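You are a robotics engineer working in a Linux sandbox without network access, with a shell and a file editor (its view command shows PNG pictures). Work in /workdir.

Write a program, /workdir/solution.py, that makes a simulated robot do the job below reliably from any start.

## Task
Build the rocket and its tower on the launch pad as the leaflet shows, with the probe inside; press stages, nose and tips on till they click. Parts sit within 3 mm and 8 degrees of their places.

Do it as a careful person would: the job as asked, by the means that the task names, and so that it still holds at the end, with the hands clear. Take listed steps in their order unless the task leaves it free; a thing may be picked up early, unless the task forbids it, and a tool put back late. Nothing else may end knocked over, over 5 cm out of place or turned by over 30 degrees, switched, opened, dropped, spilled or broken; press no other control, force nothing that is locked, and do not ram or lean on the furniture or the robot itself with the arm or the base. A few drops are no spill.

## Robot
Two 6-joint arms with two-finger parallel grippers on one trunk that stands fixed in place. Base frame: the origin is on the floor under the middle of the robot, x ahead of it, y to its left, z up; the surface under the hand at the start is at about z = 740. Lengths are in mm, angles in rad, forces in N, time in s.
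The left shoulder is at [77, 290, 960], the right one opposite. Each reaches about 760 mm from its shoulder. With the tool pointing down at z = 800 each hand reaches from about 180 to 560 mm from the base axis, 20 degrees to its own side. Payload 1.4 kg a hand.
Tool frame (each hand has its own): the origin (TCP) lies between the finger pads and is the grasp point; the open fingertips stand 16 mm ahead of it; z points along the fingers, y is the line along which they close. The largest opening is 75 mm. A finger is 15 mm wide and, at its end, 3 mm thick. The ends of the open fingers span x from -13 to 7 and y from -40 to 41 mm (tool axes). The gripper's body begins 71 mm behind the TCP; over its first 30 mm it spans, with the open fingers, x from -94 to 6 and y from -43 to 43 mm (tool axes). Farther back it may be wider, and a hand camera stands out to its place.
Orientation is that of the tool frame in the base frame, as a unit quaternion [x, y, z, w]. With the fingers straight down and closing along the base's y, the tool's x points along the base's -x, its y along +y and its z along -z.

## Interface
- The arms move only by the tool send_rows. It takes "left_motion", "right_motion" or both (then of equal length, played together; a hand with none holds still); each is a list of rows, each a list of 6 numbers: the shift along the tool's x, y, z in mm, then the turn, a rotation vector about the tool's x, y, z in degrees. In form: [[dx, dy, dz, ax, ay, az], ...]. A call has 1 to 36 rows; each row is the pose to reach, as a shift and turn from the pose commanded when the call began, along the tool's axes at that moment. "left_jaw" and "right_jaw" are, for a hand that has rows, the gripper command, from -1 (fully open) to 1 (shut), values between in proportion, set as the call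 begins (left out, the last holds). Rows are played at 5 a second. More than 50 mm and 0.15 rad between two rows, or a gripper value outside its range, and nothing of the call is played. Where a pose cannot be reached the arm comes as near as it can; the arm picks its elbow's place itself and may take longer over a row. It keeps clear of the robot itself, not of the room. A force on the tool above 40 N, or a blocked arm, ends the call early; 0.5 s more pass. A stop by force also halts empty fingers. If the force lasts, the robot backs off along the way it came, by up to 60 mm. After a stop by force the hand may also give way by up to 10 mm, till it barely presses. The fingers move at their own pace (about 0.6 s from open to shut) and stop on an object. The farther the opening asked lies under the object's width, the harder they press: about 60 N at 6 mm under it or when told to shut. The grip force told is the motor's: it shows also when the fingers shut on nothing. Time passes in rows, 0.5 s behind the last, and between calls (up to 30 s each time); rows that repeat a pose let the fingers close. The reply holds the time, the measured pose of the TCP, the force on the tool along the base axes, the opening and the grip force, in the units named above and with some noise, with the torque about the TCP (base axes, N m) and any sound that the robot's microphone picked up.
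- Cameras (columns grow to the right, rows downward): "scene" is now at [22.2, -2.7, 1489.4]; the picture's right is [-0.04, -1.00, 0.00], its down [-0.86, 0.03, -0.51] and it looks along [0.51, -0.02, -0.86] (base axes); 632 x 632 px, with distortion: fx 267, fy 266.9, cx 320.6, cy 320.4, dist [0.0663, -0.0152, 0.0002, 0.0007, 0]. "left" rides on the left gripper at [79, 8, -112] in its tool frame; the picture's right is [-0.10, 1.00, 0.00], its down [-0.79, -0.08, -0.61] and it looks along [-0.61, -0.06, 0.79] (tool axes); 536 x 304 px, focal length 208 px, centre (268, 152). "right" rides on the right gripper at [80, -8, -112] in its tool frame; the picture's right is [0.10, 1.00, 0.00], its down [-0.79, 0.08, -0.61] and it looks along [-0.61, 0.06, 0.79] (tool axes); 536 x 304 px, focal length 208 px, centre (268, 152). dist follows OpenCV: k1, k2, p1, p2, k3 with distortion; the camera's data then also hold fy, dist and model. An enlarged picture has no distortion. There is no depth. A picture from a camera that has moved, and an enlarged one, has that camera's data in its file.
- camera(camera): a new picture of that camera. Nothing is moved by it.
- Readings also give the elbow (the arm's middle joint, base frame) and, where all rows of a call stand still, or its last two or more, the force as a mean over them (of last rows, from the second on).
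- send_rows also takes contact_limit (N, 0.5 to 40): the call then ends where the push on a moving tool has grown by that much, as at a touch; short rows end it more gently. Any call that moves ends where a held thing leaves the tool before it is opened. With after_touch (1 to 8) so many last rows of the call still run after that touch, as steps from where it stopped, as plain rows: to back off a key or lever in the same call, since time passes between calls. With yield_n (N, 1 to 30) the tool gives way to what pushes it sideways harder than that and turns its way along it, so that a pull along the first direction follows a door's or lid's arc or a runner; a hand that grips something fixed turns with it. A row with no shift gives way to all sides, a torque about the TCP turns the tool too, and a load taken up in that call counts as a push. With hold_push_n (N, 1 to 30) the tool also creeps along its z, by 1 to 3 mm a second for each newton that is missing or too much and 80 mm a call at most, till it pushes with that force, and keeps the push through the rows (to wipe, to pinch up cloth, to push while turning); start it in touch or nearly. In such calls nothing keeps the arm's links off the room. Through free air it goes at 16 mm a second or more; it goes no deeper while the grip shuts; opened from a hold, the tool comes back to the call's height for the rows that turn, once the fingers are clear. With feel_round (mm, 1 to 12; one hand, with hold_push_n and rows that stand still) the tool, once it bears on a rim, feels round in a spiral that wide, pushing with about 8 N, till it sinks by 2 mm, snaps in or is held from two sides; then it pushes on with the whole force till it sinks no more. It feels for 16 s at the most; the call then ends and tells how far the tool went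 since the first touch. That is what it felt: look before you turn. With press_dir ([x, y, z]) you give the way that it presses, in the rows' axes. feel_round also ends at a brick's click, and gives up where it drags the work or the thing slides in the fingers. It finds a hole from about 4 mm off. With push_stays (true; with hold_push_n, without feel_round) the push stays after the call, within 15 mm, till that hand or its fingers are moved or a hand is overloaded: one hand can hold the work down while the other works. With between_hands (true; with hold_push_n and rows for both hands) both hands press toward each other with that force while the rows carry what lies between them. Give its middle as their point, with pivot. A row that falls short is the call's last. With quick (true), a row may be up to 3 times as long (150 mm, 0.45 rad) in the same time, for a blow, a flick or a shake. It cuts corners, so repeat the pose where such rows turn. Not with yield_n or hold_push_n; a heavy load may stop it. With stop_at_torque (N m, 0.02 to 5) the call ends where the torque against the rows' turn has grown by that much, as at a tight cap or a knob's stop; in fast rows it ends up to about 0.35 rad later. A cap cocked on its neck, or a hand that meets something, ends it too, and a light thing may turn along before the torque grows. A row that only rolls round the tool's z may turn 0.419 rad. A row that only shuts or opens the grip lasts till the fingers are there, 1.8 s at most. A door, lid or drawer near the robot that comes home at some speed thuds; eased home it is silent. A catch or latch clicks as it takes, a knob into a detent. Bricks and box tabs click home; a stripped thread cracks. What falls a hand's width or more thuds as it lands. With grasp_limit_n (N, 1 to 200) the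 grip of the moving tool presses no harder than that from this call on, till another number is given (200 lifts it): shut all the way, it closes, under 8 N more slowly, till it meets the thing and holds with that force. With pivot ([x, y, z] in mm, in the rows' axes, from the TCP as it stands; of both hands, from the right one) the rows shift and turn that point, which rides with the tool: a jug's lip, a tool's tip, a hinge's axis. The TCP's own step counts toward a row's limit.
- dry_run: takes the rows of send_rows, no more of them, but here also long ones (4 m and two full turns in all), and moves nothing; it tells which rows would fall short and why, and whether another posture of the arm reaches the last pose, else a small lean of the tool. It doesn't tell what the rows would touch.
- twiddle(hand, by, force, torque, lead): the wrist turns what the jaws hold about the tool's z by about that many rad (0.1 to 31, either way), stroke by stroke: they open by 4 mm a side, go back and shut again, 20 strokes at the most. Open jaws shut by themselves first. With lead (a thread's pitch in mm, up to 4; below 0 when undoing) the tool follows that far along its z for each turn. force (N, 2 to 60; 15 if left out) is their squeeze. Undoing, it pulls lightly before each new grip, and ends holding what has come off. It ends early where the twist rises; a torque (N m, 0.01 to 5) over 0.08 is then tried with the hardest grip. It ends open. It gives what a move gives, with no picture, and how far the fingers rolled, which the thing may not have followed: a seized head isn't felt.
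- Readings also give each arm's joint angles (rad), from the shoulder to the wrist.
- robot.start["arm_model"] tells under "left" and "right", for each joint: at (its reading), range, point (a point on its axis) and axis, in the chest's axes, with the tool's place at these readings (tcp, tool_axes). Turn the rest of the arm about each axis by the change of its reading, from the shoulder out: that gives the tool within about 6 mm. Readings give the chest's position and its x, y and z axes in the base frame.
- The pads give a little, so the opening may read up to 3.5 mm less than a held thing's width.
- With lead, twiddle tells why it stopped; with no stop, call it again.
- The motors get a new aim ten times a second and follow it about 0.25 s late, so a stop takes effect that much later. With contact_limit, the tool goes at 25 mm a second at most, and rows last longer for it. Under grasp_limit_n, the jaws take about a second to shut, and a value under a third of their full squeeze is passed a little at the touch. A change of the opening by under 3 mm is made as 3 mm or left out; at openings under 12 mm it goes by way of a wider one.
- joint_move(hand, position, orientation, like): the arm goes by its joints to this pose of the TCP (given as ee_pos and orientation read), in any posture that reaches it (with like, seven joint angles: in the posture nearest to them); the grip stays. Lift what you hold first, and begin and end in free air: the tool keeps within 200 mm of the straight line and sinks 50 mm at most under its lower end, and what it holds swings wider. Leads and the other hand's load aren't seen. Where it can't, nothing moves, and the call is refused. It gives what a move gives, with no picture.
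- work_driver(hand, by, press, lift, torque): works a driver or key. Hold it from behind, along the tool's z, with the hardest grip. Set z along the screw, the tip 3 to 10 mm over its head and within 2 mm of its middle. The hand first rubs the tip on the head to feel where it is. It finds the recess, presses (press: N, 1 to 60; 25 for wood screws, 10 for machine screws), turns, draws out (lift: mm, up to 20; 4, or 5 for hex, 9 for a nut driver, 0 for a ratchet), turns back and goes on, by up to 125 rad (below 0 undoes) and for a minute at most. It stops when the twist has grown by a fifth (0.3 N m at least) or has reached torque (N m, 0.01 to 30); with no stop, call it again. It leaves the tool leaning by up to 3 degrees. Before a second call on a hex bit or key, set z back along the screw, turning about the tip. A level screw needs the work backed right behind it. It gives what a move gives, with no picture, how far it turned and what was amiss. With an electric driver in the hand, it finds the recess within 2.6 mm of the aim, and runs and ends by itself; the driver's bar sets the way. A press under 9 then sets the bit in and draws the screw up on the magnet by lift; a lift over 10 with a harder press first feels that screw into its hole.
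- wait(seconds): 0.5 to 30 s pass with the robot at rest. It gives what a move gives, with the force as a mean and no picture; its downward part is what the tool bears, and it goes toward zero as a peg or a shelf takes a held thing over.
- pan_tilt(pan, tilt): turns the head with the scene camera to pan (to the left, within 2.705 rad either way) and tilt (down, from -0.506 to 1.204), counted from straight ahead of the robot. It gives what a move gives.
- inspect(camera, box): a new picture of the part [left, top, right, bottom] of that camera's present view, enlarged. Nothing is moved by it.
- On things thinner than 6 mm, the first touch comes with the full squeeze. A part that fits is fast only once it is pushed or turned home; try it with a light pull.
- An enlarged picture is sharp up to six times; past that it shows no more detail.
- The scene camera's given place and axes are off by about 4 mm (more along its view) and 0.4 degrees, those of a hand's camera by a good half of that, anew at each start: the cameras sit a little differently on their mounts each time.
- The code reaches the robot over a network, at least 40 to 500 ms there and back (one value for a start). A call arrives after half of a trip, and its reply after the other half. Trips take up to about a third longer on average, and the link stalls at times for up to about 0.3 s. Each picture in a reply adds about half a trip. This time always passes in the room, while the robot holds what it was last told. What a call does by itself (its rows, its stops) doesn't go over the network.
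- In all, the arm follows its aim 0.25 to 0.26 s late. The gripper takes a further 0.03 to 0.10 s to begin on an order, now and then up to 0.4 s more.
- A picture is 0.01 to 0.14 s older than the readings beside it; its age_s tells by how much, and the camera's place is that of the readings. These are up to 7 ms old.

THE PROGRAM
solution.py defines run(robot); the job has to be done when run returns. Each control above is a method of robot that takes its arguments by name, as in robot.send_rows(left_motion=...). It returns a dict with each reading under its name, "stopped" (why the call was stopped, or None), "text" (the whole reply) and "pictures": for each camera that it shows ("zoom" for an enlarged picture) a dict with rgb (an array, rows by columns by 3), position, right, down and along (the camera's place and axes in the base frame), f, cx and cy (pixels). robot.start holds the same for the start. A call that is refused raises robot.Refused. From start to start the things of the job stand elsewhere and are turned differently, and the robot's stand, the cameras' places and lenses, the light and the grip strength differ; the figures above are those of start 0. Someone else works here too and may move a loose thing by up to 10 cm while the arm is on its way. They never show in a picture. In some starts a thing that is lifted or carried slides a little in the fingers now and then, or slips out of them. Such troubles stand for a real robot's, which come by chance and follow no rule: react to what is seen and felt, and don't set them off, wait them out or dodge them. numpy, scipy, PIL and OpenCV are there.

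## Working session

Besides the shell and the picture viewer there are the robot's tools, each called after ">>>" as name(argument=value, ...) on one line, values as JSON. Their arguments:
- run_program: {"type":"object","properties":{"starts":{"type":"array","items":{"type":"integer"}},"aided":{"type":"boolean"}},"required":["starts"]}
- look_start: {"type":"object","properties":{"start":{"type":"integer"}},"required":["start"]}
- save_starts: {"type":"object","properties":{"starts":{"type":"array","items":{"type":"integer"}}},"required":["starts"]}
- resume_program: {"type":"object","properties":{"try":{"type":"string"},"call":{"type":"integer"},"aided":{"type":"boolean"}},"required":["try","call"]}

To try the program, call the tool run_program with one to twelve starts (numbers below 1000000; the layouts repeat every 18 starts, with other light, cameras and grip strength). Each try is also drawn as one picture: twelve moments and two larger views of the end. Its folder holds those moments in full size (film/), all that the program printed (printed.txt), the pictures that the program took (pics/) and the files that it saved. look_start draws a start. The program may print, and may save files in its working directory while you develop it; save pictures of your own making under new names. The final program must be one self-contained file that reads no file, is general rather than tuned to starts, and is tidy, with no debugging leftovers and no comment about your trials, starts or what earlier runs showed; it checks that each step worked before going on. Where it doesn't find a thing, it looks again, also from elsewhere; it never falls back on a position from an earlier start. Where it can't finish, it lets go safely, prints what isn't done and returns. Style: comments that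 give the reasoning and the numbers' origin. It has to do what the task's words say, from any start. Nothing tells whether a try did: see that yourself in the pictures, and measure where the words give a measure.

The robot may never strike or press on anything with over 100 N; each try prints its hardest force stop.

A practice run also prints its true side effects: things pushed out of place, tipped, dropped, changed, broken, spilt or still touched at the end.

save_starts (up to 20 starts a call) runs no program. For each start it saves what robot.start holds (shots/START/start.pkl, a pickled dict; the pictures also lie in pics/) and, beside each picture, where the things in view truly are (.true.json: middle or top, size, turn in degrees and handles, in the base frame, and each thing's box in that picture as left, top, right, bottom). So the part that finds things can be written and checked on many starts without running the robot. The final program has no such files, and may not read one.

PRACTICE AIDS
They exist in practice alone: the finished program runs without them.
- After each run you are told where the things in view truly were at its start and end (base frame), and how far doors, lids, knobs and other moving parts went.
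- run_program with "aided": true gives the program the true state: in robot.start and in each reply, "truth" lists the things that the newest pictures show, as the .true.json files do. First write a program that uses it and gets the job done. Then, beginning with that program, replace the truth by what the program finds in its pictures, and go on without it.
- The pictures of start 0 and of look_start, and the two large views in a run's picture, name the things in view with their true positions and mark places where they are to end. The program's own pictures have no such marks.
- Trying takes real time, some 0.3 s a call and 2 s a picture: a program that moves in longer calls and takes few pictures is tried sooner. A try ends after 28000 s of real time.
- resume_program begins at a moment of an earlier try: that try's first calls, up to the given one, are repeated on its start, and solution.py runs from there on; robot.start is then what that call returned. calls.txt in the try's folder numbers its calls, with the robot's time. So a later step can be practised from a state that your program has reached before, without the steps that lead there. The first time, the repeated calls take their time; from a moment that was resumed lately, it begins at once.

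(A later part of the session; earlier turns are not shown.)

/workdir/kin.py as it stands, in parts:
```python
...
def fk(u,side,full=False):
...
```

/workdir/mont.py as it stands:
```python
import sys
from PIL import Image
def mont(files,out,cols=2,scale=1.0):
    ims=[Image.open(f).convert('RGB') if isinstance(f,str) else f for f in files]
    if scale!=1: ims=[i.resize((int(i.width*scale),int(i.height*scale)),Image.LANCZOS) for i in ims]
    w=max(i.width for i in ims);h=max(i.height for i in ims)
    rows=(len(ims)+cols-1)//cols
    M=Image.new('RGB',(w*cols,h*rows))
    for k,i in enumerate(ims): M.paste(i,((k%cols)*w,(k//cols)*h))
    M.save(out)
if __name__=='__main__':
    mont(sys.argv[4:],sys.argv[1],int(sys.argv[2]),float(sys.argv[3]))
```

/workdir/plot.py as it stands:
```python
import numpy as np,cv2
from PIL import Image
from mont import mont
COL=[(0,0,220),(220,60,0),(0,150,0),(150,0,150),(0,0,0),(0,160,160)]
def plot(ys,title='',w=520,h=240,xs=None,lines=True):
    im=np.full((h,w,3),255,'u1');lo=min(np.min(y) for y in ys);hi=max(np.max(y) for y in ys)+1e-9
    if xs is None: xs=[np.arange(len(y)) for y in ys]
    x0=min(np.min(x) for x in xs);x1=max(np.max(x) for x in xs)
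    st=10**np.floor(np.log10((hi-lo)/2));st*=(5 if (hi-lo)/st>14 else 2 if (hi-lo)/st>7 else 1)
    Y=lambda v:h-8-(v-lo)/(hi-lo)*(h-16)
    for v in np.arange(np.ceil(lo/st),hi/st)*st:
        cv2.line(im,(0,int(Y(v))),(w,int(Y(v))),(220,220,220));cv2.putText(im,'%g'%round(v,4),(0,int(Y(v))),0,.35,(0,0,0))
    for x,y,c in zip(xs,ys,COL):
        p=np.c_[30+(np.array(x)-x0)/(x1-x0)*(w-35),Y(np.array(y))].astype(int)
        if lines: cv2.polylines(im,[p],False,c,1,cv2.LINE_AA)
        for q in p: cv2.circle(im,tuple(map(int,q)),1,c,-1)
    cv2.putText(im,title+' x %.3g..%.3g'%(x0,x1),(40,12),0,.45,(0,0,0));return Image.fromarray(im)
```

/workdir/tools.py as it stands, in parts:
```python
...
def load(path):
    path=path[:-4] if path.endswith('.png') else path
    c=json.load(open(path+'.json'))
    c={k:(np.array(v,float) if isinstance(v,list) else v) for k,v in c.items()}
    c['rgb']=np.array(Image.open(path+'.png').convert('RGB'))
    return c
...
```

>>> run_program(starts=[1,2], aided=true)

```text
start 1: the program ran to its end; ended at 731 s after 513 calls; force stops 0; side effects: none; picture: runs/011_start1/film.png
truly, at the start (base frame, mm): rocket tail middle [572.0, 213.0, 774.0], turned 104.0 degrees; rocket fin middle [257.0, -30.0, 766.0], turned 3.0 degrees; rocket fin middle [259.0, -66.0, 766.0], turned 3.0 degrees; rocket fin middle [261.0, -102.0, 766.0], turned 3.0 degrees; rocket fin middle [262.0, -138.0, 766.0], turned 3.0 degrees; space probe middle [321.0, 286.0, 755.0], turned 7.0 degrees; side booster middle [591.0, 21.0, 777.0], turned 64.0 degrees; side booster middle [365.0, -322.0, 777.0], turned -29.0 degrees; side booster middle [465.0, -183.0, 777.0], turned 54.0 degrees; side booster middle [349.0, -235.0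, 777.0], turned 104.0 degrees; launch tower middle [389.0, 141.0, 817.0], turned -123.0 degrees; tower arm middle [500.0, -271.0, 746.0], turned -80.0 degrees; lower tank middle [323.0, 206.0, 767.0], turned -141.0 degrees; tapered collar middle [483.0, 237.0, 755.0], turned 127.0 degrees; upper tank middle [367.0, 403.0, 759.0], turned -17.0 degrees; nose cone middle [579.0, -71.0, 758.0], turned -125.0 degrees
truly, at the end (base frame, mm): rocket tail middle [572.0, 213.0, 774.0], turned 104.0 degrees; rocket fin middle [257.0, -30.0, 766.0], turned 3.0 degrees; rocket fin middle [259.0, -66.0, 766.0], turned 3.0 degrees; rocket fin middle [261.0, -102.0, 766.0], turned 3.0 degrees; rocket fin middle [262.0, -138.0, 766.0], turned 3.0 degrees; space probe middle [321.0, 286.0, 755.0], turned 7.0 degrees; side booster middle [591.0, 21.0, 777.0], turned 64.0 degrees; side booster middle [365.0, -322.0, 777.0], turned -29.0 degrees; side booster middle [465.0, -183.0, 777.0], turned 54.0 degrees; side booster middle [349.0, -235.0, 777.0], turned 104.0 degrees; launch tower middle [389.0, 141.0, 817.0], turned -123.0 degrees; tower arm middle [500.0, -271.0, 746.0], turned -80.0 degrees; lower tank middle [323.0, 206.0, 767.0], turned -141.0 degrees; tapered collar middle [483.0, 237.0, 755.0], turned 127.0 degrees; upper tank middle [367.0, 403.0, 759.0], turned -17.0 degrees; nose cone middle [579.0, -71.0, 758.0], turned -125.0 degrees
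jm 1.0 [-5.2  2.1  4.9]
jm 1.0 [-0.5 -0.4 -5.5]
jm 1.0 [-7.8 -1.6  3.1]
jm 1.0 [ 5.9  0.4 -2.5]
every row is in reach

start 2: the program ran to its end; ended at 645 s after 513 calls; force stops 0; side effects: none; picture: runs/011_start2/film.png
truly, at the start (base frame, mm): rocket tail middle [414.0, 274.0, 774.0], turned -117.0 degrees; rocket fin middle [388.0, 50.0, 766.0], turned 5.0 degrees; rocket fin middle [391.0, 14.0, 766.0], turned 5.0 degrees; rocket fin middle [395.0, -22.0, 766.0], turned 5.0 degrees; rocket fin middle [398.0, -58.0, 766.0], turned 5.0 degrees; space probe middle [571.0, 379.0, 755.0], turned -130.0 degrees; side booster middle [442.0, 187.0, 777.0], turned -172.0 degrees; side booster middle [478.0, -358.0, 777.0], turned -128.0 degrees; side booster middle [629.0, -155.0, 777.0], turned 139.0 degrees; side booster middle [439.0, -185.0, 777.0], turned 38.0 degrees; launch tower middle [604.0, 164.0, 817.0], turned -110.0 degrees; tower arm middle [514.0, -181.0, 746.0], turned -143.0 degrees; lower tank middle [579.0, 248.0, 767.0], turned 119.0 degrees; tapered collar middle [372.0, 355.0, 755.0], turned 100.0 degrees; upper tank middle [373.0, 174.0, 759.0], turned 162.0 degrees; nose cone middle [629.0, 362.0, 758.0], turned -114.0 degrees
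truly, at the end (base frame, mm): rocket tail middle [414.0, 274.0, 774.0], turned -117.0 degrees; rocket fin middle [388.0, 50.0, 766.0], turned 5.0 degrees; rocket fin middle [391.0, 14.0, 766.0], turned 5.0 degrees; rocket fin middle [395.0, -22.0, 766.0], turned 5.0 degrees; rocket fin middle [398.0, -58.0, 766.0], turned 5.0 degrees; space probe middle [571.0, 379.0, 755.0], turned -130.0 degrees; side booster middle [442.0, 187.0, 777.0], turned -172.0 degrees; side booster middle [478.0, -358.0, 777.0], turned -128.0 degrees; side booster middle [629.0, -155.0, 777.0], turned 139.0 degrees; side booster middle [439.0, -185.0, 777.0], turned 38.0 degrees; launch tower middle [604.0, 164.0, 817.0], turned -110.0 degrees; tower arm middle [514.0, -181.0, 746.0], turned -143.0 degrees; lower tank middle [579.0, 248.0, 767.0], turned 119.0 degrees; tapered collar middle [372.0, 355.0, 755.0], turned 100.0 degrees; upper tank middle [373.0, 174.0, 759.0], turned 162.0 degrees; nose cone middle [629.0, 362.0, 758.0], turned -114.0 degrees
jm 0.9000000000000004 [-5.6  5.8  1.9]
jm 0.9000000000000057 [ 2.9 -3.1 -2.1]
jm 0.9000000000000341 [-6.  -1.1  4.1]
jm 0.8999999999999773 [ 4.2  0.7 -2. ]
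every row is in reach
```

```bash
cd /workdir && ls -la --time-style=full-iso runs/011_start*/ | grep -E "exp|film.png|solution" ; cat > t9.py <<'E'
from dev import *
from plot import *
from scipy.optimize import least_squares
ims=[]
for st in(1,2):
  e=pickle.load(open(f'runs/011_start{st}/exp.pkl','rb'))
  for j in range(6):
    for n in(1,2):
        P=[p for p in e['pulse'] if p['d'][j]!=0 and p['n']==n and np.any(p['u1']!=p['u0'])]
        s=np.array([np.sign(p['d'][j]) for p in P]);d=np.degrees([p['d'][j] for p in P])*s;a=np.degrees([p['a'][j] for p in P])*s;y=np.degrees([p['u1'][j]-p['u0'][j] for p in P])*s
        F=lambda x:np.maximum(0,x[0]*d+x[1]*a-x[2]+x[3]*s)
        x=least_squares(lambda x:F(x)-y,[1,.5,.3,0]).x
        print(st,j,n,x,'sd',(F(x)-y).std().round(2),'small',(F(x)-y)[F(x)<.35].std().round(2),end=' | ')
        if st==1: ims.append(plot([y],'J%d n%d'%(j+1,n),xs=[x[0]*d+x[1]*a-x[2]+x[3]*s],lines=False,w=380))
    P=[p for p in e['pulse'] if p['d'][j]==0];print('idle',np.degrees([p['u1'][j]-p['u0'][j] for p in P]).std().round(3))
  for n in(3,6):
    S=[p for p in e['slow'] if p['n']==n];x=np.degrees([(p['u1']-p['t'])*np.sign(p['t']-p['u0']) for p in S])
    print(n,x.mean(0),x.std(0),np.std([fk(p['u1'],1)[0]-fk(p['t'],1)[0] for p in S],0))
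mont(ims,'tmp/a.png',4)
E
python3 t9.py
```

```text
-rw-r--r--  1 agent agent  167993 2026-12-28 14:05:25.408825158 +0000 exp.pkl
-rw-r--r--  1 agent agent 1177056 1970-01-01 00:00:00.000000000 +0000 film.png
-rw-r--r--  1 agent agent    1838 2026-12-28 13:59:20.555146739 +0000 solution.py
-rw-r--r--  1 agent agent  167993 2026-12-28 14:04:45.002304101 +0000 exp.pkl
-rw-r--r--  1 agent agent 1162082 1970-01-01 00:00:00.000000000 +0000 film.png
-rw-r--r--  1 agent agent    1838 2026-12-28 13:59:20.543618840 +0000 solution.py
1 0 1 [ 0.87  0.29  0.24 -0.  ] sd 0.12 small 0.09 | 1 0 2 [1.04 0.34 0.25 0.01] sd 0.12 small 0.09 | idle 0.069
1 1 1 [0.85 0.47 0.95 0.14] sd 0.27 small 0.19 | 1 1 2 [1.08 1.04 1.51 0.2 ] sd 0.31 small 0.18 | idle 0.039
1 2 1 [1.06 0.92 1.48 0.21] sd 0.34 small 0.28 | 1 2 2 [1.1  0.65 0.74 0.12] sd 0.33 small 0.19 | idle 0.129
1 3 1 [0.59 0.22 0.25 0.05] sd 0.21 small 0.18 | 1 3 2 [0.72 0.33 0.17 0.03] sd 0.23 small 0.2 | idle 0.062
1 4 1 [ 0.69  0.39  0.41 -0.01] sd 0.1 small 0.09 | 1 4 2 [ 0.86  0.61  0.47 -0.02] sd 0.12 small 0.12 | idle 0.053
1 5 1 [ 0.65  0.41  0.38 -0.  ] sd 0.11 small 0.11 | 1 5 2 [0.83 0.66 0.43 0.01] sd 0.14 small 0.13 | idle 0.049
3 [-0.12 -0.29 -0.2  -0.4  -0.12 -0.2 ] [0.11 0.34 0.53 0.34 0.14 0.14] [1.38 1.28 3.43]
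6 [-0.12 -0.31 -0.21 -0.33 -0.09 -0.13] [0.1  0.41 0.47 0.33 0.12 0.18] [0.98 0.97 3.6 ]
2 0 1 [0.9  0.31 0.23 0.  ] sd 0.11 small 0.08 | 2 0 2 [ 1.02  0.57  0.31 -0.01] sd 0.09 small 0.09 | idle 0.066
2 1 1 [0.79 0.46 0.94 0.18] sd 0.25 small 0.15 | 2 1 2 [1.1  1.1  1.68 0.19] sd 0.25 small 0.12 | idle 0.028
2 2 1 [0.93 0.81 1.27 0.08] sd 0.27 small 0.19 | 2 2 2 [1.11 1.08 1.13 0.11] sd 0.27 small 0.22 | idle 0.072
2 3 1 [0.66 0.32 0.36 0.04] sd 0.17 small 0.15 | 2 3 2 [0.71 0.5  0.35 0.02] sd 0.2 small 0.15 | idle 0.035
2 4 1 [0.72 0.3  0.29 0.  ] sd 0.09 small 0.09 | 2 4 2 [0.87 0.59 0.41 0.01] sd 0.1 small 0.1 | idle 0.049
2 5 1 [0.72 0.39 0.45 0.02] sd 0.09 small 0.08 | 2 5 2 [0.76 0.56 0.38 0.03] sd 0.11 small 0.1 | idle 0.041
3 [-0.07 -0.3  -0.18 -0.42 -0.08 -0.19] [0.08 0.28 0.3  0.22 0.09 0.14] [1.18 0.97 3.42]
6 [-0.09 -0.3  -0.13 -0.26 -0.09 -0.18] [0.09 0.34 0.32 0.24 0.09 0.16] [0.91 0.76 3.39]
```

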